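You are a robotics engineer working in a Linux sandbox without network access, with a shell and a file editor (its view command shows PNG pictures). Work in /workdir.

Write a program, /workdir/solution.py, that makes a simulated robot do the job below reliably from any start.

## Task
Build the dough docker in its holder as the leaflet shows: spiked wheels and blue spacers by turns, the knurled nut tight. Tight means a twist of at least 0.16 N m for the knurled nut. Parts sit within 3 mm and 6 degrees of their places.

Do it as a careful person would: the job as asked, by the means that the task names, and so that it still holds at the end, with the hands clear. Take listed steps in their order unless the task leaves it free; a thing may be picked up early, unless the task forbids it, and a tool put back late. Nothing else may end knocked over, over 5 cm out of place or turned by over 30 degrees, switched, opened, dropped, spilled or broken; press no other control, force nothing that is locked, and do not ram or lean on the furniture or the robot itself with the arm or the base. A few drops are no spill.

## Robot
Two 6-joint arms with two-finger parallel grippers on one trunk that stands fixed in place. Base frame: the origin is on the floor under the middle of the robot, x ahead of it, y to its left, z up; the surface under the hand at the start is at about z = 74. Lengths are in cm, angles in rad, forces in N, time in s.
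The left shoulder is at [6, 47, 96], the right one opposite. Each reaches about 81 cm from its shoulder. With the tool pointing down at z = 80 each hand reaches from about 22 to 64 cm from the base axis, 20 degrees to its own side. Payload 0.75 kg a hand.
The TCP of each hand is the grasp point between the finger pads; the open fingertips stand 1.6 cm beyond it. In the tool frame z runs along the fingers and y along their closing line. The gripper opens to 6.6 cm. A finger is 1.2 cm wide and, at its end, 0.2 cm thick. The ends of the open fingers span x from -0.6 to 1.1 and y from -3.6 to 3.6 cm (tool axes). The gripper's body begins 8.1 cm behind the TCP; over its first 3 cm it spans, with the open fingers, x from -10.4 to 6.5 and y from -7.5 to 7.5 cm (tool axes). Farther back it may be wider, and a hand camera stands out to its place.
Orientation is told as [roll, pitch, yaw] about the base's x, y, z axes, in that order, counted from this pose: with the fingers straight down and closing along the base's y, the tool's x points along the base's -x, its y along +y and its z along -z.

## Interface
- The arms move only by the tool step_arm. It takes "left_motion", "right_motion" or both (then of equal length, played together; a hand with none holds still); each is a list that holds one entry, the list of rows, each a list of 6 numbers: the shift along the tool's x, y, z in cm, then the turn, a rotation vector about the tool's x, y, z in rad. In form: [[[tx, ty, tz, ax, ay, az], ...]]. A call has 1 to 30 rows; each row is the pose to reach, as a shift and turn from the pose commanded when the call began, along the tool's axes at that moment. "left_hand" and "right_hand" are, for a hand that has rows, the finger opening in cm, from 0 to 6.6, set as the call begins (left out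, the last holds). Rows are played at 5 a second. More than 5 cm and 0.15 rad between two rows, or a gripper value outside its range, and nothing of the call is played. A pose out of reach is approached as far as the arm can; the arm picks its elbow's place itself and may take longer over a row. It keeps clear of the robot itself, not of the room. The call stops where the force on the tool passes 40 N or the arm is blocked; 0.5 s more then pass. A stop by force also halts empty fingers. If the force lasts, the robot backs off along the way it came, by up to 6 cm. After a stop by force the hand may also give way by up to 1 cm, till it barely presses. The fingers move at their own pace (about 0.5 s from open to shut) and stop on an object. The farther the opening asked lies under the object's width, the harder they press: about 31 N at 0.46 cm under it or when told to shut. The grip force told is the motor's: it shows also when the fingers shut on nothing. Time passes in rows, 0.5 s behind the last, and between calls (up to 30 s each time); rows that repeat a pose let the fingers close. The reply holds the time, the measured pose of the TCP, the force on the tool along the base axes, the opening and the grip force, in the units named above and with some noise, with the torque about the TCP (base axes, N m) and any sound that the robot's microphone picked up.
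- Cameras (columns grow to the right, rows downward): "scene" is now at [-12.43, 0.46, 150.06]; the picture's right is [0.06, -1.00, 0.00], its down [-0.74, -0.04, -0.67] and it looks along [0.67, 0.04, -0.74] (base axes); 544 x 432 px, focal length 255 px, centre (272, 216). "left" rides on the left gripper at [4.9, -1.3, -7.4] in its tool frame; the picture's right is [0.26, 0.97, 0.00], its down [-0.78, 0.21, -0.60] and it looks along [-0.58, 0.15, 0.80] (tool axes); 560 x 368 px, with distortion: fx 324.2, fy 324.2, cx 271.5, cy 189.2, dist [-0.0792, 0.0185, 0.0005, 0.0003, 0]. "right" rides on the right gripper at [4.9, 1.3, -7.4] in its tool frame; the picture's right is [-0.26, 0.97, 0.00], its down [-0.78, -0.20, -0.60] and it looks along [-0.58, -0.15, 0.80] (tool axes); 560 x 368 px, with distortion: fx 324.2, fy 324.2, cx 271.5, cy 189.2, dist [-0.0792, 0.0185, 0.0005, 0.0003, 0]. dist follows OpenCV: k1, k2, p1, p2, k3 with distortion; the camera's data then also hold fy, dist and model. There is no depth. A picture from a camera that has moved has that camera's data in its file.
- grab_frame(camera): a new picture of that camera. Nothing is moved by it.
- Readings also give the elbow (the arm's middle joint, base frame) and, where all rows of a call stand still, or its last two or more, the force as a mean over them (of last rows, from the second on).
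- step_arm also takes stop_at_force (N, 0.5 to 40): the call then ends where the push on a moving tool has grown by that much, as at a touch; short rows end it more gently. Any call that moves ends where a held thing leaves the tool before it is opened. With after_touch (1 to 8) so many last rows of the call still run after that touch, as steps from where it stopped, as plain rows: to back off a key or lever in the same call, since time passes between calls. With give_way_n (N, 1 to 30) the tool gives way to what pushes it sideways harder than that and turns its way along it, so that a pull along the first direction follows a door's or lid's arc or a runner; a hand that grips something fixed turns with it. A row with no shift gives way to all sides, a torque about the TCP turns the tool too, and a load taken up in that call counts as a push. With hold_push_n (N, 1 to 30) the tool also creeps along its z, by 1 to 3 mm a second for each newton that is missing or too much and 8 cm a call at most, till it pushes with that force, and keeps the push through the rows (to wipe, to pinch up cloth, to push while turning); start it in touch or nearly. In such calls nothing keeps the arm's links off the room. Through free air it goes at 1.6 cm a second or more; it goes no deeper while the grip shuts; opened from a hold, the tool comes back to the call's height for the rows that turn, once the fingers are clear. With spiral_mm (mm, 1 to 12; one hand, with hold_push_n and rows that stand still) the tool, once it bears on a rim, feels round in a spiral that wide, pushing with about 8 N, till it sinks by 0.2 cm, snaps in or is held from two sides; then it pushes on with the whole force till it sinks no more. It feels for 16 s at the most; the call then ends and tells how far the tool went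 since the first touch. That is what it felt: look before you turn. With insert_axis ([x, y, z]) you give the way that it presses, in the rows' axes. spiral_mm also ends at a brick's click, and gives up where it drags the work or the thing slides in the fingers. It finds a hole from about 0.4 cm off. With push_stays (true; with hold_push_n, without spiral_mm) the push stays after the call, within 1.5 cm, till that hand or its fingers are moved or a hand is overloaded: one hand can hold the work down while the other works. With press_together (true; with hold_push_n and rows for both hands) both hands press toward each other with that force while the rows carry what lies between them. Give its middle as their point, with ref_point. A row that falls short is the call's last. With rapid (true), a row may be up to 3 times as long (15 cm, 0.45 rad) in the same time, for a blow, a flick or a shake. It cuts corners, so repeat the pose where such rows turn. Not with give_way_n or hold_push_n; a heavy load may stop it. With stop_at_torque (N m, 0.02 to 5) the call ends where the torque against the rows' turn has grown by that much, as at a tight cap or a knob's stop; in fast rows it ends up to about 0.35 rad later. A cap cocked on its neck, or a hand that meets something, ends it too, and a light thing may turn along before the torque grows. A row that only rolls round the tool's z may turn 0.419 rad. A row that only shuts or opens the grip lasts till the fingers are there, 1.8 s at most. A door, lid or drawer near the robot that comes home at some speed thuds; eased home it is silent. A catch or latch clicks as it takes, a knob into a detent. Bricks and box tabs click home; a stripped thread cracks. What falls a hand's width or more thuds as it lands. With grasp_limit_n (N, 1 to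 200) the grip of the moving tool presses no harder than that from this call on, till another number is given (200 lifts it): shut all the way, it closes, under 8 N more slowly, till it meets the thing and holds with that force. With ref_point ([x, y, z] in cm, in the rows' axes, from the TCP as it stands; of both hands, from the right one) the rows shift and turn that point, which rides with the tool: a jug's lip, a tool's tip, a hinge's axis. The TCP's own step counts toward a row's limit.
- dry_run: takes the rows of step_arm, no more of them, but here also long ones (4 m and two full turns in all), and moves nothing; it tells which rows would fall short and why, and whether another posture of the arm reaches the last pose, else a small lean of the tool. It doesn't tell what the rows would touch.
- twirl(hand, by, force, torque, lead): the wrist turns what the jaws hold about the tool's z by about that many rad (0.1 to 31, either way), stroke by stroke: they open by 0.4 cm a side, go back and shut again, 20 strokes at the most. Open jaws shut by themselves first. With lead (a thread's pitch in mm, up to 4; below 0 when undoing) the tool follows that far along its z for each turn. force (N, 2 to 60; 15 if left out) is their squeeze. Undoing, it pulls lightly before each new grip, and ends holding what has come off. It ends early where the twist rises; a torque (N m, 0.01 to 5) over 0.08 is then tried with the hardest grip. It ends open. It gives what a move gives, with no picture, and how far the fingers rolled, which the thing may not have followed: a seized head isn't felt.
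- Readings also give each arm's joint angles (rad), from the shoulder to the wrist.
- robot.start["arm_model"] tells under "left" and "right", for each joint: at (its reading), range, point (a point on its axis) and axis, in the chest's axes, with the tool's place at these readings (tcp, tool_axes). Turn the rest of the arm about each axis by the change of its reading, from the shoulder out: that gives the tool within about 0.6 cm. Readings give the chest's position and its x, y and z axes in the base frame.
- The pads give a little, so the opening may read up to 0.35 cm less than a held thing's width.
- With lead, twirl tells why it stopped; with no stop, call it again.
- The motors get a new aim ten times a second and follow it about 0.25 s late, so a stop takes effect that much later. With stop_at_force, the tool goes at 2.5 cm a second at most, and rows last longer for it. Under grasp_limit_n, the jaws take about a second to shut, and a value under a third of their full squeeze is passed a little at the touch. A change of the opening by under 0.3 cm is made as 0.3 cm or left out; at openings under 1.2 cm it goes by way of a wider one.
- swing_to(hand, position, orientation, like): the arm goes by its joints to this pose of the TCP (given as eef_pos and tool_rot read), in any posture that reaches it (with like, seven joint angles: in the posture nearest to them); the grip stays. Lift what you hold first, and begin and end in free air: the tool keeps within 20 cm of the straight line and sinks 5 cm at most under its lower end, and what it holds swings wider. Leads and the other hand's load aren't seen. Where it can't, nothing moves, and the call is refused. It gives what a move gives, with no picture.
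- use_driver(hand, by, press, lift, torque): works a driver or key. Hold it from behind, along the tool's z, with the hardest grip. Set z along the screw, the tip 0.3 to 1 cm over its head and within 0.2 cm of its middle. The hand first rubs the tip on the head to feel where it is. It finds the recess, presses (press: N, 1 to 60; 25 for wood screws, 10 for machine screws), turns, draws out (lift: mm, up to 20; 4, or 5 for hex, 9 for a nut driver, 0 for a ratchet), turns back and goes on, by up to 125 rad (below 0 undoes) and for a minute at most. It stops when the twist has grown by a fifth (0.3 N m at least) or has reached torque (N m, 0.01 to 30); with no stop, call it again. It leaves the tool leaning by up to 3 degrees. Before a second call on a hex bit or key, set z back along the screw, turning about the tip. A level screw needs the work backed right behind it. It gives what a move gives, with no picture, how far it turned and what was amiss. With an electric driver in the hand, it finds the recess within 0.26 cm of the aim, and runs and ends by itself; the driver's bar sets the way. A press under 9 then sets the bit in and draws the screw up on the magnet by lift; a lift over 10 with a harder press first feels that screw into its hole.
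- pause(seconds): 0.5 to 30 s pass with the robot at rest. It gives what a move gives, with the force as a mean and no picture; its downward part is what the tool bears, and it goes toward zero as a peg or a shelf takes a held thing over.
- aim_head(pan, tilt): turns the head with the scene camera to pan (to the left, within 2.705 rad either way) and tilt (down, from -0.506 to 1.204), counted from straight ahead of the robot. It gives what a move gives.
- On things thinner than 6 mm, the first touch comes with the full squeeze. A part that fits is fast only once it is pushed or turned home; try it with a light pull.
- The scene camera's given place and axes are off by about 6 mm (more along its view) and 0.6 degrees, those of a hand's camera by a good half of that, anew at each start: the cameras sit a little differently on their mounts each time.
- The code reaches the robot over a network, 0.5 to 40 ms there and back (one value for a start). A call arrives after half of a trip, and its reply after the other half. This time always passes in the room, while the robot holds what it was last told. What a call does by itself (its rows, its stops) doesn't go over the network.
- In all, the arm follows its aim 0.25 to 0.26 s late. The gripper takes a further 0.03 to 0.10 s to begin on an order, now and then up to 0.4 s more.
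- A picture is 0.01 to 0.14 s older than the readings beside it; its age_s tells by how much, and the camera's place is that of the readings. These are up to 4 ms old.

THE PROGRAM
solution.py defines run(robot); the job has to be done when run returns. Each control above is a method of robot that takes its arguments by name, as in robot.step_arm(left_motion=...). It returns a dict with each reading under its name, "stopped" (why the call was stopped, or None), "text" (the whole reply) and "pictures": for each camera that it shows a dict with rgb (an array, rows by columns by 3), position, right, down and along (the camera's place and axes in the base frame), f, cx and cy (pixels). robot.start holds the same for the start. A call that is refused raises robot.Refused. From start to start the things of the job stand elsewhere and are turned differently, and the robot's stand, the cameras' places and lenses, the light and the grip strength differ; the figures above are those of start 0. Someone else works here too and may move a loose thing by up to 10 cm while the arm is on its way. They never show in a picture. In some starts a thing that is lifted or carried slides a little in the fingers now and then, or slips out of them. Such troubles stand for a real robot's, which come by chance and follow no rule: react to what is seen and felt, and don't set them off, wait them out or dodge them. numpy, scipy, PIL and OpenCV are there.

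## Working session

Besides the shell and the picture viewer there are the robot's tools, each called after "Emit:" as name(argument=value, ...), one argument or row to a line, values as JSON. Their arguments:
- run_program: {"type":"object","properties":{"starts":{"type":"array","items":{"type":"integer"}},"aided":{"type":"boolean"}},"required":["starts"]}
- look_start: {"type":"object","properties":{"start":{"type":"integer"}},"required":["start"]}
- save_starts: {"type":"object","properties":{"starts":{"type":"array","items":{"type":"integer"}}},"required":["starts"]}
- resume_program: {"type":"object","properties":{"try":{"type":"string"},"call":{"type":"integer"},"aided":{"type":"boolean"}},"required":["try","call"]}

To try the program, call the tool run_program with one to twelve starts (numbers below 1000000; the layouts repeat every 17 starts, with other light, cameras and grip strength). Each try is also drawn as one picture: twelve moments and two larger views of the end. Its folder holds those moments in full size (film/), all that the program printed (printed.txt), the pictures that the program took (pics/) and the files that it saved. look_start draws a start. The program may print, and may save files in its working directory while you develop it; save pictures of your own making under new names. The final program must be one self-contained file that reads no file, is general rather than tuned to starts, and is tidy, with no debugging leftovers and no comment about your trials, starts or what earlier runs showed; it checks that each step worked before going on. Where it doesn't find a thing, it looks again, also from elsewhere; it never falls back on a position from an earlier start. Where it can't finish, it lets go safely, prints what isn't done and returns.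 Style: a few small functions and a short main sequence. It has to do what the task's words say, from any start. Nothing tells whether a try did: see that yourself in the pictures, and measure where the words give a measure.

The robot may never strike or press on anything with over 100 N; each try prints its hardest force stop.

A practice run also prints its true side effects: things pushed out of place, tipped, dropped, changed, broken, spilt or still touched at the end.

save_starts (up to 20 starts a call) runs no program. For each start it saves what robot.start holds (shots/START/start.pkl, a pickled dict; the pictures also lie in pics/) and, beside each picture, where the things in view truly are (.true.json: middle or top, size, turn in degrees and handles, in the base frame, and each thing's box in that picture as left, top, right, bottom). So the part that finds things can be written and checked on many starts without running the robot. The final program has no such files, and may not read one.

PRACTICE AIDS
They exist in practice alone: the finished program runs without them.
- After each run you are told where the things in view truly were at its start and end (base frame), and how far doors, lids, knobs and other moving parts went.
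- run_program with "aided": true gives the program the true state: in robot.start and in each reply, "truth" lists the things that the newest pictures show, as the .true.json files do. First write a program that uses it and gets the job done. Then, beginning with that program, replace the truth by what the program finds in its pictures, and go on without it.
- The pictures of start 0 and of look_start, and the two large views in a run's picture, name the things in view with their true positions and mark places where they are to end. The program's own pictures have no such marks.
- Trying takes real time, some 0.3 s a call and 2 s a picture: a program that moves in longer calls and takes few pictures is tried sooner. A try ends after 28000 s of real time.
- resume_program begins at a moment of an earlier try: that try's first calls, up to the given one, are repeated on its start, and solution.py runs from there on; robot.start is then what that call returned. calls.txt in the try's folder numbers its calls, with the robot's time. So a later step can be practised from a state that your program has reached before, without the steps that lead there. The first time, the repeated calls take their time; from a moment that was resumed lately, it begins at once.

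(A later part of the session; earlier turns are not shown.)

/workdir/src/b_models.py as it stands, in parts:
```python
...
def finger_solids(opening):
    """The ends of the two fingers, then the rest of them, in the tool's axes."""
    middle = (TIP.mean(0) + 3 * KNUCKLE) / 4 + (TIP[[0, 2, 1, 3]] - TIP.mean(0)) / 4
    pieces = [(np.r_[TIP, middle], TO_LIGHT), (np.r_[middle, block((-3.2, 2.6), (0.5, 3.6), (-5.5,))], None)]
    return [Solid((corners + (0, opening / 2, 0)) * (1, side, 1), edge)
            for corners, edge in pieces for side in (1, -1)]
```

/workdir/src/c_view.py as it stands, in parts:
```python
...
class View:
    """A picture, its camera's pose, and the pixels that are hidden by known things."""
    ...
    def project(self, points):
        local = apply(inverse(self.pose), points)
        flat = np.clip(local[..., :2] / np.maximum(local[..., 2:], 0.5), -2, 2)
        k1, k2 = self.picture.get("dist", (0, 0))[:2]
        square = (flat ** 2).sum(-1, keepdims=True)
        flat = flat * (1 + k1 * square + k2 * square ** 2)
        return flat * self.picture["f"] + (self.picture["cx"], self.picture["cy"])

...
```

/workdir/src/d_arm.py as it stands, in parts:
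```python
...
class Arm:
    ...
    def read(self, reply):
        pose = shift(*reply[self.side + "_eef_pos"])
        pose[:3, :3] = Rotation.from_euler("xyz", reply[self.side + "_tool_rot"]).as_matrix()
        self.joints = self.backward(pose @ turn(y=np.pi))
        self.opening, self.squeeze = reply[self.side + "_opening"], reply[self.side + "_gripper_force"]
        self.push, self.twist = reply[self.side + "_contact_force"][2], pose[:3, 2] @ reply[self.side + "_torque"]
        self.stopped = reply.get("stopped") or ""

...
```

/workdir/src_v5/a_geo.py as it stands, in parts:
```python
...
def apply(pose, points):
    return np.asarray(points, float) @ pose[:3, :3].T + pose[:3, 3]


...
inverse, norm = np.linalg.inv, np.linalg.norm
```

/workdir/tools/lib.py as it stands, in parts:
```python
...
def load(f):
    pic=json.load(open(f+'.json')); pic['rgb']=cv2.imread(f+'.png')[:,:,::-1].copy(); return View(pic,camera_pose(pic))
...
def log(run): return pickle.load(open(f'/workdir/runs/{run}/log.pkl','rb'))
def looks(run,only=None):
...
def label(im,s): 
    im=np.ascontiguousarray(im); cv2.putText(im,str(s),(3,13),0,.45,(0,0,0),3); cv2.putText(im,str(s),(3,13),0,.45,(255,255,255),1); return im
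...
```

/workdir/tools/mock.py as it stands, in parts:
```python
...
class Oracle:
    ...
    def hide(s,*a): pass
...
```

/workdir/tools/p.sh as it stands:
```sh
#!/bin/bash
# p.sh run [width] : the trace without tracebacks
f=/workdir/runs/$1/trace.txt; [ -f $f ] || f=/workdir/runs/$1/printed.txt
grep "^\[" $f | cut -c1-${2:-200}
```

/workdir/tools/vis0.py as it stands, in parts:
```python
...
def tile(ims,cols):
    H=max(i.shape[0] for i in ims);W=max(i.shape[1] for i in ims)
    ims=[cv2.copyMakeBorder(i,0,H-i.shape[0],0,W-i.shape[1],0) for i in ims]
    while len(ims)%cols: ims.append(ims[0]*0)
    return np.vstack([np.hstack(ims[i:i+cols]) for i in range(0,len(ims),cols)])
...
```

Emit:
run_program(
  starts=[0,3,4,6,7,9,10,11],
  aided=true,
)

```text
start 0: the program ran to its end; ended at 395 s after 230 calls; force stops 0; side effects: none; picture: runs/041_start0/film.png
truly, at the start (base frame, cm): docker holder middle [58.9, 4.6, 79.4], turned -112.0 degrees; docker frame middle [56.0, -24.2, 75.3], turned -124.0 degrees; spiked wheel middle [42.8, 28.7, 74.7], turned -82.0 degrees; wheel spacer middle [41.4, 11.1, 74.5], turned 54.0 degrees; spiked wheel middle [35.3, 38.9, 74.7], turned -109.0 degrees; wheel spacer middle [40.9, 6.9, 74.5], turned -101.0 degrees; spiked wheel middle [54.8, 30.5, 74.7], turned -125.0 degrees; wheel spacer middle [44.9, -8.0, 74.5], turned 65.0 degrees; spiked wheel middle [65.5, 37.5, 74.7], turned -98.0 degrees; wheel spacer middle [41.0, -3.9, 74.5], turned 90.0 degrees; spiked wheel middle [65.6, 25.5, 74.7], turned 64.0 degrees; knurled nut middle [39.5, -8.5, 74.7], turned 46.0 degrees
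truly, at the end (base frame, cm): docker holder middle [58.9, 4.6, 79.4], turned -112.0 degrees; docker frame middle [56.0, -24.2, 75.3], turned -124.0 degrees; spiked wheel middle [58.1, 3.2, 75.9], turned -17.0 degrees; wheel spacer middle [75.1, 8.6, 74.5], turned 103.0 degrees; spiked wheel middle [35.3, 38.9, 74.7], turned -109.0 degrees; wheel spacer middle [61.3, 14.9, 75.7], turned -114.0 degrees; spiked wheel middle [57.7, 8.7, 75.9], turned -27.0 degrees; wheel spacer middle [64.9, 3.8, 75.0], turned 144.0 degrees; spiked wheel middle [65.5, 37.5, 74.7], turned -98.0 degrees; wheel spacer middle [41.0, -3.9, 74.5], turned 90.0 degrees; spiked wheel middle [65.6, 25.5, 74.7], turned 64.0 degrees; knurled nut middle [36.0, -11.2, 74.7], turned -78.0 degrees; leaflet middle [85.3, 4.2, 87.3], turned -99.0 degrees
setbacks 0

start 3: the program ran to its end; ended at 1142 s after 519 calls; force stops 0; side effects: none; picture: runs/041_start3/film.png
truly, at the start (base frame, cm): docker holder middle [53.6, -9.9, 79.4], turned -76.0 degrees; docker frame middle [40.4, -38.8, 75.3], turned -102.0 degrees; spiked wheel middle [42.3, 9.0, 74.7], turned -81.0 degrees; spiked wheel middle [45.2, 37.8, 74.7], turned 153.0 degrees; wheel spacer middle [36.1, -4.7, 74.5], turned 169.0 degrees; spiked wheel middle [34.0, 17.4, 74.7], turned 102.0 degrees; wheel spacer middle [41.2, 0.7, 74.5], turned -55.0 degrees; spiked wheel middle [46.2, 26.6, 74.7], turned 84.0 degrees; wheel spacer middle [42.1, -8.6, 74.5], turned 89.0 degrees; spiked wheel middle [55.9, 15.8, 74.7], turned 20.0 degrees; knurled nut middle [37.7, -15.9, 74.7], turned -160.0 degrees
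truly, at the end (base frame, cm): docker holder middle [53.6, -9.9, 79.4], turned -76.0 degrees; docker frame middle [40.4, -38.8, 75.3], turned -102.0 degrees; spiked wheel middle [42.3, 9.0, 74.7], turned -81.0 degrees; wheel spacer middle [59.3, -2.7, 74.9], turned -87.0 degrees; spiked wheel middle [45.2, 37.8, 74.7], turned 153.0 degrees; wheel spacer middle [55.6, -10.2, 75.7], turned 125.0 degrees; spiked wheel middle [47.8, -1.5, 76.2], turned -153.0 degrees; wheel spacer middle [41.2, 0.7, 74.5], turned -55.0 degrees; spiked wheel middle [52.0, -7.2, 75.9], turned 141.0 degrees; wheel spacer middle [45.4, -8.8, 74.5], turned 177.0 degrees; spiked wheel middle [55.9, 15.8, 74.7], turned 20.0 degrees; knurled nut middle [38.6, -17.0, 75.4], turned 30.0 degrees; leaflet middle [76.7, -6.8, 87.3], turned -92.0 degrees
setbacks 0

start 4: the program ran to its end; ended at 1082 s after 531 calls; force stops 0; side effects: none; picture: runs/041_start4/film.png
truly, at the start (base frame, cm): docker holder middle [56.6, 2.1, 79.4], turned -104.0 degrees; docker frame middle [55.0, -29.3, 75.3], turned -118.0 degrees; spiked wheel middle [44.8, 24.2, 74.7], turned 177.0 degrees; wheel spacer middle [36.8, 7.9, 74.5], turned 20.0 degrees; spiked wheel middle [43.9, 32.0, 74.7], turned -91.0 degrees; wheel spacer middle [35.2, 1.0, 74.5], turned -151.0 degrees; spiked wheel middle [52.4, 21.7, 74.7], turned 12.0 degrees; wheel spacer middle [53.2, -14.0, 74.5], turned -4.0 degrees; spiked wheel middle [53.5, 39.1, 74.7], turned 63.0 degrees; wheel spacer middle [44.1, -5.2, 74.5], turned 159.0 degrees; spiked wheel middle [62.8, 27.3, 74.7], turned -16.0 degrees; knurled nut middle [42.4, -10.8, 74.7], turned 154.0 degrees
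truly, at the end (base frame, cm): docker holder middle [56.6, 2.1, 79.4], turned -104.0 degrees; docker frame middle [55.0, -29.3, 75.3], turned -118.0 degrees; spiked wheel middle [56.2, 13.1, 76.2], turned 56.0 degrees; wheel spacer middle [52.4, 1.6, 75.7], turned 171.0 degrees; spiked wheel middle [43.9, 32.0, 74.7], turned -91.0 degrees; wheel spacer middle [69.9, -4.3, 74.9], turned 152.0 degrees; spiked wheel middle [56.7, 5.5, 76.2], turned 17.0 degrees; wheel spacer middle [53.2, -14.0, 74.5], turned -4.0 degrees; spiked wheel middle [53.5, 39.1, 74.7], turned 63.0 degrees; wheel spacer middle [55.1, 9.8, 76.1], turned 155.0 degrees; spiked wheel middle [62.8, 27.3, 74.7], turned -16.0 degrees; knurled nut middle [40.9, -13.5, 75.4], turned -134.0 degrees; leaflet middle [86.2, 4.1, 87.3], turned -90.0 degrees
setbacks 0

start 6: the program ran to its end; ended at 455 s after 251 calls; force stops 0; side effects: none; picture: runs/041_start6/film.png
truly, at the start (base frame, cm): docker holder middle [59.5, -5.9, 79.4], turned -100.0 degrees; docker frame middle [60.1, -34.6, 75.3], turned -102.0 degrees; spiked wheel middle [39.1, 17.2, 74.7], turned -89.0 degrees; wheel spacer middle [41.3, 3.1, 74.5], turned 60.0 degrees; spiked wheel middle [37.5, 32.7, 74.7], turned 141.0 degrees; spiked wheel middle [54.7, 17.2, 74.7], turned 155.0 degrees; wheel spacer middle [48.2, -9.3, 74.5], turned -115.0 degrees; spiked wheel middle [50.1, 28.8, 74.7], turned -74.0 degrees; wheel spacer middle [39.3, -14.3, 74.5], turned -162.0 degrees; spiked wheel middle [67.6, 22.2, 74.7], turned -90.0 degrees; knurled nut middle [39.3, -21.2, 74.7], turned 120.0 degrees
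truly, at the end (base frame, cm): docker holder middle [59.5, -5.9, 79.4], turned -100.0 degrees; docker frame middle [60.1, -34.6, 75.3], turned -102.0 degrees; spiked wheel middle [39.1, 17.2, 74.7], turned -89.0 degrees; wheel spacer middle [38.9, 6.6, 74.5], turned 73.0 degrees; spiked wheel middle [37.5, 32.7, 74.7], turned 141.0 degrees; spiked wheel middle [64.8, 1.4, 76.2], turned -68.0 degrees; wheel spacer middle [60.3, -3.0, 76.1], turned -144.0 degrees; spiked wheel middle [67.6, 22.2, 74.7], turned -90.0 degrees; knurled nut middle [62.8, -4.8, 75.9], turned -104.0 degrees
setbacks 0

start 7: the program ran to its end; ended at 370 s after 210 calls; force stops 0; side effects: none; picture: runs/041_start7/film.png
truly, at the start (base frame, cm): docker holder middle [44.3, -0.9, 79.4], turned -94.0 degrees; docker frame middle [35.9, -29.6, 75.3], turned -98.0 degrees; spiked wheel middle [35.3, 24.8, 74.7], turned -51.0 degrees; spiked wheel middle [30.1, 39.7, 74.7], turned 137.0 degrees; spiked wheel middle [45.5, 23.0, 74.7], turned 105.0 degrees; spiked wheel middle [50.8, 39.4, 74.7], turned 121.0 degrees; wheel spacer middle [33.8, -4.6, 74.5], turned -170.0 degrees; spiked wheel middle [55.3, 9.4, 74.7], turned -102.0 degrees; knurled nut middle [30.3, 0.8, 74.7], turned 18.0 degrees
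truly, at the end (base frame, cm): docker holder middle [44.3, -0.9, 79.4], turned -94.0 degrees; docker frame middle [35.9, -29.6, 75.3], turned -98.0 degrees; spiked wheel middle [48.2, -4.4, 75.9], turned 29.0 degrees; wheel spacer middle [46.1, 6.9, 77.2], turned 97.0 degrees; spiked wheel middle [30.1, 39.7, 74.7], turned 137.0 degrees; wheel spacer middle [55.7, -0.4, 74.9], turned -102.0 degrees; spiked wheel middle [45.5, 23.0, 74.7], turned 105.0 degrees; spiked wheel middle [42.6, -1.1, 75.9], turned 120.0 degrees; wheel spacer middle [42.2, -5.0, 76.1], turned 58.0 degrees; spiked wheel middle [55.4, 9.5, 74.7], turned -97.0 degrees; knurled nut middle [31.8, 13.3, 74.7], turned 42.0 degrees; leaflet middle [74.5, -10.3, 87.3], turned -87.0 degrees
setbacks 0

start 9: the program ran to its end; ended at 900 s after 391 calls; force stops 0; side effects: none; picture: runs/041_start9/film.png
truly, at the start (base frame, cm): docker holder middle [51.4, 3.2, 79.4], turned -2.0 degrees; docker frame middle [55.9, -19.3, 75.3], turned -89.0 degrees; spiked wheel middle [32.2, 20.4, 74.7], turned 97.0 degrees; wheel spacer middle [27.9, 0.5, 74.5], turned -89.0 degrees; spiked wheel middle [35.1, 34.5, 74.7], turned 156.0 degrees; wheel spacer middle [30.4, 8.5, 74.5], turned -74.0 degrees; spiked wheel middle [44.5, 16.0, 74.7], turned -104.0 degrees; wheel spacer middle [34.1, 0.1, 74.5], turned -3.0 degrees; spiked wheel middle [53.2, 27.4, 74.7], turned 12.0 degrees; wheel spacer middle [44.5, -7.2, 74.5], turned -81.0 degrees; spiked wheel middle [53.8, 14.8, 74.7], turned 61.0 degrees; knurled nut middle [41.2, -16.8, 74.7], turned 7.0 degrees
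truly, at the end (base frame, cm): docker holder middle [51.4, 3.2, 79.4], turned -2.0 degrees; docker frame middle [55.9, -19.3, 75.3], turned -89.0 degrees; spiked wheel middle [32.2, 20.4, 74.7], turned 97.0 degrees; wheel spacer middle [27.9, 0.5, 74.5], turned -89.0 degrees; spiked wheel middle [35.1, 34.5, 74.7], turned 156.0 degrees; wheel spacer middle [30.4, 8.5, 74.5], turned -74.0 degrees; spiked wheel middle [44.5, 16.0, 74.7], turned -104.0 degrees; wheel spacer middle [34.1, 0.1, 74.5], turned -3.0 degrees; spiked wheel middle [53.2, 27.4, 74.7], turned 12.0 degrees; wheel spacer middle [44.5, -7.2, 74.5], turned -81.0 degrees; spiked wheel middle [53.8, 14.8, 74.7], turned 61.0 degrees; knurled nut middle [42.2, -16.7, 75.3], turned 32.0 degrees; leaflet middle [78.6, 3.9, 87.3], turned -94.0 degrees
ERROR IndexError('list index out of range')
setbacks 0

start 10: the program ran to its end; ended at 316 s after 198 calls; force stops 0; side effects: none; picture: runs/041_start10/film.png
truly, at the start (base frame, cm): docker holder middle [47.6, -9.7, 79.4], turned 71.0 degrees; docker frame middle [40.6, -38.4, 75.3], turned -90.0 degrees; spiked wheel middle [25.3, 13.8, 74.7], turned -105.0 degrees; spiked wheel middle [34.6, 23.4, 74.7], turned -113.0 degrees; wheel spacer middle [34.1, -9.5, 74.5], turned -86.0 degrees; spiked wheel middle [39.6, 12.9, 74.7], turned -141.0 degrees; wheel spacer middle [35.7, -21.2, 74.5], turned -123.0 degrees; spiked wheel middle [45.0, 26.6, 74.7], turned 120.0 degrees; spiked wheel middle [53.1, 13.0, 74.7], turned -168.0 degrees; knurled nut middle [24.2, -30.7, 74.7], turned -90.0 degrees
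truly, at the end (base frame, cm): docker holder middle [47.6, -9.7, 79.4], turned 71.0 degrees; docker frame middle [40.6, -38.4, 75.3], turned -87.0 degrees; spiked wheel middle [30.1, 13.0, 74.7], turned -105.0 degrees; wheel spacer middle [28.0, -10.1, 74.5], turned -92.0 degrees; spiked wheel middle [46.2, -9.4, 76.0], turned -90.0 degrees; spiked wheel middle [39.6, 12.9, 74.7], turned -141.0 degrees; wheel spacer middle [52.6, -25.4, 74.5], turned -114.0 degrees; spiked wheel middle [45.0, 26.6, 74.7], turned 120.0 degrees; wheel spacer middle [56.2, 5.0, 74.9], turned 1.0 degrees; spiked wheel middle [53.1, 13.0, 74.7], turned -168.0 degrees; knurled nut middle [49.2, -7.3, 75.9], turned -122.0 degrees; leaflet middle [73.4, -11.8, 87.3], turned -77.0 degrees
setbacks 0

start 11: the program ran to its end; ended at 354 s after 235 calls; force stops 0; side effects: none; picture: runs/041_start11/film.png
truly, at the start (base frame, cm): docker holder middle [51.3, -1.0, 79.4], turned 112.0 degrees; docker frame middle [38.2, -28.3, 75.3], turned -105.0 degrees; spiked wheel middle [32.3, 20.2, 74.7], turned 69.0 degrees; spiked wheel middle [32.7, 35.6, 74.7], turned 2.0 degrees; wheel spacer middle [37.6, 0.9, 74.5], turned 74.0 degrees; spiked wheel middle [52.9, 26.6, 74.7], turned -96.0 degrees; spiked wheel middle [44.8, 43.8, 74.7], turned -95.0 degrees; spiked wheel middle [54.7, 17.8, 74.7], turned -105.0 degrees; knurled nut middle [29.8, -10.0, 74.7], turned -89.0 degrees; leaflet middle [76.8, 5.5, 87.3], turned -94.0 degrees
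truly, at the end (base frame, cm): docker holder middle [51.3, -1.0, 79.4], turned 112.0 degrees; docker frame middle [38.2, -28.3, 75.3], turned -105.0 degrees; spiked wheel middle [50.0, -5.3, 76.9], turned 98.0 degrees; wheel spacer middle [50.3, -1.4, 76.1], turned -122.0 degrees; spiked wheel middle [33.2, 34.2, 74.7], turned -14.0 degrees; spiked wheel middle [52.9, 26.6, 74.7], turned -96.0 degrees; spiked wheel middle [44.8, 43.8, 74.7], turned -95.0 degrees; spiked wheel middle [54.7, 17.8, 74.7], turned -105.0 degrees; leaflet middle [76.8, 5.5, 87.3], turned -94.0 degrees
setbacks 0
```

```bash
cd /workdir; for r in 0 3 4 6 7 9 10 11; do echo "== $r"; tools/p.sh 041_start$r 170 | grep -E "measure.*nut|flipped|righted|SETBACK|dropped|!!|shut_on 2.7" | head -34; done
```

```text
== 0
[23 59s]   measure right lean -0.92 nut 0 {2: 1.0, 14: 0.42} [39.56 -8.3  74.09] moved 0.0 true ([39.5, -8.5, 74.7], 46.0, 0)
[30 68s]   shut_on 2.7 2.59 30.5
[38 83s] flipped 0 ([36.1, -7.7, 75.3], 57.0, 90)
[41 90s] SETBACK the nut is not where it was
[48 118s]   measure right lean -0.89 nut 2 {2: 0.88, 3: 0.28, 14: 0.12} [36.26 -7.93 73.81] moved 0.0 true ([36.1, -7.7, 75.3], 57.0, 90)
[50 124s]   measure right lean -0.9 nut 2 {2: 0.87, 14: 0.13} [36.13 -7.93 73.76] moved 0.0 true ([36.1, -7.7, 75.3], 57.0, 90)
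[57 132s]   shut_on 2.7 2.52 30.1
[65 146s] flipped 1 ([35.9, -10.9, 74.7], -45.0, 0)
[77 161s]   measure right lean -0.9 nut 0 {2: 0.98, 3: 0.39, 14: 0.54} [ 36.03 -10.82  74.07] moved 0.0 true ([35.9, -10.9, 74.7], -45.0, 0)
[85 174s]   shut_on 2.7 2.52 29.9
[94 189s] righted 0 ([36.0, -10.8, 75.3], -120.0, 90)
[96 192s] SETBACK the nut is not where it was
[103 216s]   measure right lean 0.01 nut 2 {2: 0.99, 3: 0.42, 14: 0.07} [ 36.1  -10.73  74.01] moved 0.0 true ([36.0, -10.8, 75.3], -120.0, 90)
[105 225s]   measure right lean -0.9 nut 2 {2: 0.89, 14: 0.3} [ 35.78 -10.82  73.8 ] moved 0.0 true ([36.0, -10.8, 75.3], -120.0, 90)
[112 234s]   shut_on 2.7 2.52 30.2
[121 248s] righted 1 ([35.9, -10.6, 74.7], -76.0, 0)
[123 250s]   measure right lean 0.3 nut 0 {2: 0.99, 14: 0.06} [ 35.92 -10.46  73.99] moved 0.1 true ([35.9, -10.6, 74.7], -76.0, 0)
[131 259s]   shut_on 2.7 2.55 30.5
[155 291s] dropped spacer [54.77  4.48 88.36] ([64.9, 3.8, 75.0], 144.0, 124)
[173 318s] dropped wheel [57.06  5.06 84.72] ([58.1, 3.2, 75.9], -17.0, 0)
[191 344s] dropped spacer [65.13  9.13 88.66] ([64.9, 3.8, 75.0], 144.0, 124)
[208 369s] dropped wheel [58.32 10.36 85.28] ([57.7, 8.7, 75.9], -27.0, 0)
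[226 392s] dropped spacer [59.58 14.42 82.92] ([61.3, 14.9, 75.7], -114.0, 0)
== 3
[22 50s]   measure right lean -0.9 nut 0 {2: 1.0, 14: 0.4} [ 38.05 -15.79  73.91] moved 0.0 true ([37.7, -15.9, 74.7], -160.0, 0)
[30 60s]   shut_on 2.7 2.55 20.7
[37 73s] flipped 0 ([38.5, -17.1, 75.3], -120.0, 90)
[39 78s] SETBACK the nut is not where it was
[45 100s]   measure right lean -0.89 nut 2 {2: 0.93, 3: 0.31, 14: 0.29} [ 38.81 -16.81  73.85] moved 0.0 true ([38.5, -17.1, 75.3], -120.0, 90)
[47 110s] SETBACK the nut is not where it was
[53 130s]   measure right lean 0.59 nut 2 {2: 0.85, 3: 0.34} [ 38.98 -16.98  73.88] moved 0.0 true ([38.5, -17.1, 75.3], -120.0, 90)
[55 139s]   measure right lean -0.9 nut 2 {2: 1.0, 14: 0.38} [ 38.97 -17.09  73.81] moved 0.0 true ([38.5, -17.1, 75.3], -120.0, 90)
[62 148s]   shut_on 2.7 2.52 20.0
[71 163s] flipped 1 None
[83 177s]   measure right lean 0.6 nut 0 {2: 0.83} [ 39.53 -17.18  73.71] moved 0.2 true None
[90 186s]   shut_on 2.7 2.59 20.7
[97 201s] righted 0 ([38.6, -17.0, 75.4], 30.0, 90)
[99 204s]   measure right lean 0.01 nut 2 {2: 0.77, 3: 0.34, 14: 0.1} [ 39.03 -16.87  74.09] moved 0.0 true ([38.6, -17.0, 75.4], 30.0, 90)
[101 214s] SETBACK the nut is not where it was
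[215 476s] SETBACK no part is to be had that is needed now
[329 772s] SETBACK no part is to be had that is needed now
[429 1012s] righted 1 ([38.6, -17.0, 75.4], 30.0, 90)
[429 1012s] SETBACK AttributeError("'NoneType' object has no attribute 'reaches'")
[442 1030s] dropped spacer [54.93 -2.52 82.2 ] ([59.3, -2.7, 74.9], -87.0, 90)
[460 1060s] dropped wheel [49.12 -0.32 88.85] ([47.8, -1.5, 76.2], -153.0, 16)
[478 1085s] dropped spacer [49.83 -8.39 81.76] ([50.3, -7.5, 75.7], 55.0, 0)
[496 1112s] dropped wheel [51.75 -4.15 86.1 ] ([52.0, -7.2, 75.9], 141.0, 0)
[515 1138s] dropped spacer [ 56.38 -12.25  82.21] ([55.6, -10.2, 75.7], 125.0, 0)
== 4
[23 60s]   measure right lean -0.89 nut 0 {2: 1.0, 14: 0.49, 8: 0} [42.59 -9.41 73.9 ] moved 0.0 true ([40.6, -8.0, 74.8], 149.0, 2)
[33 73s] SETBACK the fingers did not get hold
[40 94s]   measure right lean -0.9 nut 0 {2: 1.0, 14: 0.12} [38.1  -3.23 74.01] moved 0.0 true ([37.5, -3.4, 74.7], 145.0, 0)
[48 104s]   shut_on 2.7 2.57 25.5
[57 119s] flipped 0 ([38.5, -8.2, 75.4], -121.0, 90)
[59 123s]   measure right lean -0.91 nut 0 {2: 1.0, 14: 0} [40.75 -8.46 73.99] moved 0.0 true ([40.2, -9.0, 74.7], -146.0, 0)
[67 133s]   shut_on 2.7 2.57 26.7
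[75 146s] flipped 1 ([41.8, -11.0, 75.4], -116.0, 90)
[87 158s]   measure right lean -0.89 nut 2 {2: 0.88, 3: 0.41} [ 42.56 -10.77  74.08] moved 0.0 true ([41.8, -11.0, 75.4], -116.0, 90)
[97 175s] SETBACK the fingers did not get hold
[104 197s]   measure right lean -0.91 nut 2 {2: 0.96, 3: 0.25, 14: 0} [ 42.71 -10.74  73.88] moved 0.0 true ([41.9, -11.0, 75.3], -54.0, 90)
[113 213s] SETBACK the fingers did not get hold
[120 236s] SETBACK the nut is not where it was
[224 466s] righted 0 ([40.9, -13.5, 75.4], -134.0, 90)
[224 466s] SETBACK no part is to be had that is needed now
[275 574s] SETBACK the nut is not where it was
[385 815s] SETBACK no part is to be had that is needed now
[438 948s] righted 1 ([40.9, -13.5, 75.4], -134.0, 90)
[440 950s]   measure right lean 0.31 nut 2 {2: 0.94, 3: 0.26} [ 41.64 -13.33  73.69] moved 0.0 true ([40.9, -13.5, 75.4], -134.0, 90)
[442 957s] SETBACK Unfinished('the nut is not where it was')
[456 984s] dropped spacer [52.79  1.63 83.15] ([52.4, 1.6, 75.7], 171.0, 180)
[474 1006s] dropped wheel [57.25  9.62 83.04] ([56.7, 5.5, 76.2], 17.0, 15)
[492 1028s] dropped spacer [56.98 -0.29 86.79] ([69.9, -4.3, 74.9], 152.0, 90)
[509 1052s] dropped wheel [56.81 11.38 86.53] ([56.2, 13.0, 76.2], 56.0, 16)
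[527 1076s] dropped spacer [62.85 10.76 87.77] None
== 6
[22 52s]   measure right lean -0.89 nut 0 {2: 1.0, 14: 0.23} [ 39.41 -21.03  74.02] moved 0.0 true ([39.3, -21.2, 74.7], 120.0, 0)
[30 62s]   shut_on 2.7 2.58 32.2
[37 75s] flipped 0 ([38.9, -19.9, 75.4], 29.0, 90)
[39 76s] SETBACK the nut is not where it was
[45 98s]   measure right lean -0.89 nut 2 {2: 0.92, 3: 0.23, 14: 0} [ 38.88 -19.61  73.84] moved 0.0 true ([38.9, -19.9, 75.4], 29.0, 90)
[47 109s] SETBACK the nut is not where it was
[53 130s]   measure right lean -0.9 nut 2 {2: 0.95, 3: 0.28, 14: 0.14} [ 38.87 -19.61  73.79] moved 0.0 true ([38.9, -19.9, 75.4], 29.0, 90)
[56 145s]   measure right lean -0.91 nut 2 {2: 0.83, 3: 0.36, 14: 0.27} [ 39.27 -20.15  73.9 ] moved 0.0 true ([38.9, -19.9, 75.4], 29.0, 90)
[64 159s]   shut_on 2.7 2.5 32.1
[73 171s] flipped 1 ([37.7, -18.4, 74.7], 114.0, 0)
[85 184s]   measure right lean -0.9 nut 0 {2: 0.86, 3: 0.31, 14: 0.3} [ 38.03 -18.49  73.71] moved 0.0 true ([37.7, -18.4, 74.7], 114.0, 0)
[92 196s]   shut_on 2.7 2.53 32.4
[101 211s] righted 0 ([39.0, -19.4, 75.4], 89.0, 90)
[103 214s]   measure right lean -0.01 nut 2 {2: 0.86, 3: 0.31, 14: 0} [ 39.23 -19.27  73.56] moved 0.0 true ([39.0, -19.4, 75.4], 89.0, 90)
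[105 224s] SETBACK the nut is not where it was
[111 243s] SETBACK the nut is not where it was
[117 263s]   measure right lean 0.02 nut 2 {2: 0.76, 3: 0.29, 14: 0} [ 39.32 -19.02  74.02] moved 0.0 true ([39.0, -19.4, 75.4], 89.0, 90)
[119 272s]   measure right lean 0.61 nut 2 {2: 1.0} [ 39.19 -19.1   73.71] moved 0.0 true ([39.0, -19.4, 75.4], 89.0, 90)
[126 281s]   shut_on 2.7 2.52 32.3
[136 297s] righted 1 ([38.4, -20.2, 74.7], 133.0, 0)
[138 300s]   measure right lean -0.0 nut 0 {2: 1.0, 14: 0.09} [ 38.65 -19.82  73.9 ] moved 0.1 true ([38.4, -20.2, 74.7], 133.0, 0)
[146 310s]   shut_on 2.7 2.59 32.5
[150 318s] dropped nut [62.   -4.58 85.15] ([62.8, -4.8, 75.9], -104.0, 0)
[168 346s] dropped spacer [58.29 -8.9  84.49] ([60.3, -3.0, 76.1], -144.0, 90)
[227 424s] dropped wheel [61.74  3.11 82.11] ([64.8, 1.4, 76.2], -68.0, 19)
== 7
[24 62s]   measure left lean -0.89 nut 0 {2: 0.97, 14: 0.59, 8: 0.51} [30.31  1.14 73.89] moved 0.0 true ([30.3, 0.8, 74.7], 18.0, 0)
[32 72s]   shut_on 2.7 2.6 22.2
[39 86s] flipped 0 ([32.1, 13.7, 75.3], -31.0, 90)
[41 88s] SETBACK the nut is not where it was
[48 114s]   measure left lean -0.89 nut 2 {2: 0.77, 3: 0.3, 14: 0.35} [31.9  13.97 73.83] moved 0.0 true ([32.1, 13.7, 75.3], -31.0, 90)
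[50 126s]   measure left lean 0.61 nut 2 {2: 0.88} [31.97 13.96 73.77] moved 0.0 true ([32.1, 13.7, 75.3], -31.0, 90)
[57 135s]   shut_on 2.7 2.53 21.7
[66 150s] flipped 1 ([32.8, 15.3, 74.7], -106.0, 180)
[78 168s]   measure left lean 0.6 nut 0 {2: 0.82, 3: 0.66, 14: 0.84} [32.8  15.66 73.7 ] moved 0.0 true ([32.8, 15.3, 74.7], -106.0, 180)
[85 181s]   shut_on 2.7 2.55 21.4
[92 194s] righted 0 ([33.2, 15.7, 75.4], -30.0, 90)
[94 197s]   measure left lean -0.0 nut 2 {2: 0.83, 3: 0.36, 14: 0.75} [33.1  15.99 74.05] moved 0.0 true ([33.2, 15.7, 75.4], -30.0, 90)
[96 205s]   measure left lean 0.6 nut 2 {2: 0.73, 3: 0.33, 14: 0.84} [33.3  16.46 73.96] moved 0.0 true ([33.2, 15.7, 75.4], -30.0, 90)
[104 220s]   shut_on 2.7 2.53 21.7
[113 233s] righted 1 ([31.8, 13.3, 74.7], 42.0, 0)
[115 235s] SETBACK Unfinished('the nut is not where it was')
[129 253s] dropped spacer [46.22  8.28 86.46] ([46.1, 6.9, 77.2], 97.0, 0)
[147 274s] dropped wheel [41.97  0.13 82.33] ([42.6, -1.2, 75.9], 120.0, 0)
[166 301s] dropped spacer [42.14 -3.11 81.14] ([42.2, -5.0, 76.1], 58.0, 90)
[185 329s] dropped wheel [48.25 -2.96 81.92] ([48.2, -4.4, 75.9], 29.0, 0)
[205 359s] dropped spacer [46.43  3.94 86.91] ([46.1, 6.9, 77.2], 97.0, 0)
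== 9
[35 78s]   measure right lean -0.9 nut 0 {2: 0.92, 14: 0.2} [ 42.01 -16.89  73.95] moved 0.0 true ([41.2, -16.8, 74.7], 7.0, 0)
[42 87s]   shut_on 2.7 2.58 28.1
[49 100s] flipped 0 ([42.2, -16.7, 75.3], 32.0, 90)
[51 104s]   measure right lean -0.91 nut 2 {2: 0.86, 3: 0.31, 14: 0.27} [ 42.89 -16.48  73.98] moved 0.0 true ([42.2, -16.7, 75.3], 32.0, 90)
[53 115s] SETBACK the nut is not where it was
[151 357s] SETBACK no part is to be had that is needed now
[273 638s] SETBACK no part is to be had that is needed now
[391 900s] flipped 1 ([42.2, -16.7, 75.3], 32.0, 90)
== 10
[23 58s]   measure right lean 0.58 nut 0 {2: 1.0} [ 24.29 -30.69  74.01] moved 0.4 true ([24.2, -30.7, 74.7], -90.0, 0)
[30 66s]   shut_on 2.7 2.53 29.4
[37 79s]   !! step_arm None ["right hand out of reach, approached as far as the arm can: row 3 (row 3: the arm would meet the robot's body; short by 0.9 cm and 0.0 rad)"]
[37 79s] flipped 0 ([30.2, -26.2, 75.4], -151.0, 90)
[39 81s]   measure right lean -0.89 nut 2 {2: 0.75, 3: 0.26, 14: 0.32} [ 30.23 -26.32  73.99] moved 0.0 true ([30.2, -26.2, 75.4], -151.0, 90)
[42 96s]   measure right lean -0.91 nut 2 {2: 0.88, 14: 0} [ 29.98 -25.99  73.9 ] moved 0.0 true ([30.2, -26.2, 75.4], -151.0, 90)
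[49 105s]   shut_on 2.7 2.53 29.7
[58 120s] flipped 1 ([29.9, -25.8, 74.7], -167.0, 180)
[70 130s]   measure right lean 0.6 nut 0 {2: 0.82} [ 30.   -25.77  73.74] moved 0.2 true ([29.9, -25.8, 74.7], -167.0, 180)
[77 139s]   shut_on 2.7 2.53 29.8
[84 152s] righted 0 ([29.9, -26.3, 75.4], -150.0, 90)
[86 154s]   measure right lean -0.3 nut 2 {2: 0.84, 3: 0.31, 14: 0.33, 8: 0.45} [ 30.26 -26.38  74.26] moved 0.0 true ([29.9, -26.3, 75.4], -150.0, 90)
[88 161s]   measure right lean -0.75 nut 2 {2: 1.0, 14: 0.33} [ 30.32 -26.66  74.02] moved 0.0 true ([29.9, -26.3, 75.4], -150.0, 90)
[95 170s]   shut_on 2.7 2.51 29.3
[104 184s] righted 1 ([38.9, -26.2, 74.7], 162.0, 180)
[106 185s]   measure right lean 0.3 nut 0 {2: 0.86, 8: 0.35} [ 39.04 -26.21  73.76] moved 0.3 true ([38.9, -26.2, 74.7], 162.0, 180)
[112 193s]   shut_on 2.7 2.6 29.6
[116 200s] dropped nut [44.93 -9.35 87.33] ([49.2, -7.3, 75.9], -122.0, 180)
[122 208s] SETBACK Unfinished('the spacer is not where it was')
[136 231s] dropped wheel [45.31 -7.53 87.78] ([46.2, -9.4, 76.0], -90.0, 8)
[154 256s] dropped spacer [ 45.03 -19.95  88.43] ([52.6, -25.4, 74.5], -114.0, 0)
[194 311s] dropped spacer [52.21 -7.64 85.34] ([56.2, 5.0, 74.9], 1.0, 90)
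== 11
[23 59s]   measure right lean 0.59 nut 0 {2: 1.0, 14: 0.11} [ 29.42 -10.33  73.9 ] moved 0.2 true ([29.8, -10.0, 74.7], -89.0, 0)
[31 68s]   shut_on 2.7 2.54 24.8
[39 82s] flipped 0 ([30.8, -10.3, 75.4], -150.0, 90)
[41 86s]   measure right lean 0.6 nut 2 {2: 0.72, 3: 0.3, 14: 0.09} [ 30.34 -10.61  73.75] moved 0.0 true ([30.8, -10.3, 75.4], -150.0, 90)
[43 95s]   measure right lean 0.61 nut 2 {2: 0.83, 14: 0.03} [ 30.33 -10.63  73.79] moved 0.0 true ([30.8, -10.3, 75.4], -150.0, 90)
[50 104s]   shut_on 2.7 2.54 24.5
[59 118s]   !! step_arm None ["right hand out of reach, approached as far as the arm can: row 4 (row 4: the arm would meet the robot's body; short by 1.1 cm and 0.0 rad)"
[59 118s] flipped 1 ([30.0, -10.1, 74.7], 162.0, 180)
[71 134s]   measure right lean -0.9 nut 1 {3: 0.86, 2: 0.41, 14: 0.29} [ 29.46 -10.33  73.88] moved 0.0 true ([30.0, -10.1, 74.7], 162.0, 180)
[79 144s]   shut_on 2.7 2.6 24.5
[80 146s]   !! step_arm stopped in row 5 (right hand): the held thing left the tool; the commanded pose is now the measured one []
[81 147s] SETBACK something slipped out of the right hand
[89 165s]   measure right lean 0.02 nut 0 {2: 0.98, 14: 0} [30.51 -8.35 73.86] moved 0.3 true ([30.9, -8.0, 74.7], 156.0, 0)
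[97 175s]   shut_on 2.7 2.6 24.7
[107 188s] righted 0 ([30.5, -7.6, 74.7], 150.0, 0)
[109 190s]   measure right lean 0.01 nut 0 {2: 1.0, 14: 0} [30.08 -8.01 73.82] moved 0.1 true ([30.5, -7.6, 74.7], 150.0, 0)
[116 199s]   shut_on 2.7 2.6 25.3
[126 212s] righted 1 ([30.4, -7.6, 74.7], 149.0, 0)
[128 214s]   measure right lean 0.3 nut 0 {2: 1.0, 14: 0} [30.03 -8.   73.97] moved 0.1 true ([30.4, -7.6, 74.7], 149.0, 0)
[136 224s]   shut_on 2.7 2.6 25.0
[140 231s] dropped nut [52.07  1.65 87.12] ([60.0, 5.0, 74.7], 3.0, 180)
[158 253s] dropped spacer [49.01 -6.73 83.59] ([50.0, -5.6, 75.7], -24.0, 0)
[213 325s] dropped wheel [48.89 -5.34 82.82] ([50.0, -5.3, 76.9], 98.0, 0)
[231 350s] dropped spacer [49.51  0.13 81.76] ([50.3, -1.4, 76.1], -122.0, 90)
```

```bash
cd /workdir && cat > tools/t33.py <<'EOF'
# collect close views of nuts with truth
import sys
exec(open('/workdir/tools/lib.py').read())
out=[]
for run in sorted(glob.glob('/workdir/runs/04[01]*')):
    run=run.split('/')[-1]; L=log(run)
    want={}
    for e in L:
        if e[0]=='look':
            for t in e[8]:
                if ('nut' in t['name'] or 'spacer' in t['name']) and t['centre'][2]<77:
                    p=np.array(t['centre']); q=apply(inverse(e[6]),p)
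                    if norm(q-(0.3,0,5.8))<3.5 and e[4]>6: want[e[1]]=t
    V=looks(run,want)
    for n,v in V.items(): out.append((run,n,want[n],v.file,{k:x for k,x in v.picture.items() if k!='rgb'},v.pose,v.tcp,v.opening))
pickle.dump(out,open('/workdir/v/close.pkl','wb'))
print(Counter((o[2]['name'],o[2]['tilt']) for o in out))
EOF
cat >> tools/lib.py <<'EOF'
def close():
    for run,n,t,f,pic,pose,tcp,opening in pickle.load(open('/workdir/v/close.pkl','rb')):
        def view(f=f,pic=pic,pose=pose,tcp=tcp,opening=opening):
            v=View(dict(pic,rgb=cv2.imread(f)[:,:,::-1].copy()),pose); v.hide(finger_solids(opening),tcp); v.tcp=tcp; return v
        yield run,n,t,view
def crop(v,p,r=55,sc=2):
    c=v.project(np.array(p,float)); return cv2.resize(cv2.getRectSubPix(v.picture['rgb'][:,:,::-1].copy(),(2*r,2*r),tuple(map(float,c))),None,fx=sc,fy=sc,interpolation=cv2.INTER_CUBIC)[::-1,::-1]
EOF
python3 tools/t33.py; cat > tools/t34.py <<'EOF'
import sys
exec(open('/workdir/tools/lib.py').read())
ims=[]
for tilt in (180,0):
    S=[c for c in close() if 'nut' in c[2]['name'] and c[2]['tilt']==tilt][:27]
    for run,n,t,view in S:
        v=view(); d=np.array(t['centre'])-v.pose[:3,3]
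        ims.append(label(crop(v,t['centre']),f"{run[4:]} {n} t{tilt} s{np.degrees(np.arccos(-d[2]/norm(d))):.0f}"))
cv2.imwrite('/workdir/v/a.png',tile(ims,9))
EOF
python3 tools/t34.py
```

```text
Counter({('wheel spacer', 0): 90, ('knurled nut', 90): 52, ('knurled nut', 0): 38, ('knurled nut', 180): 19, ('wheel spacer', 90): 1})
```

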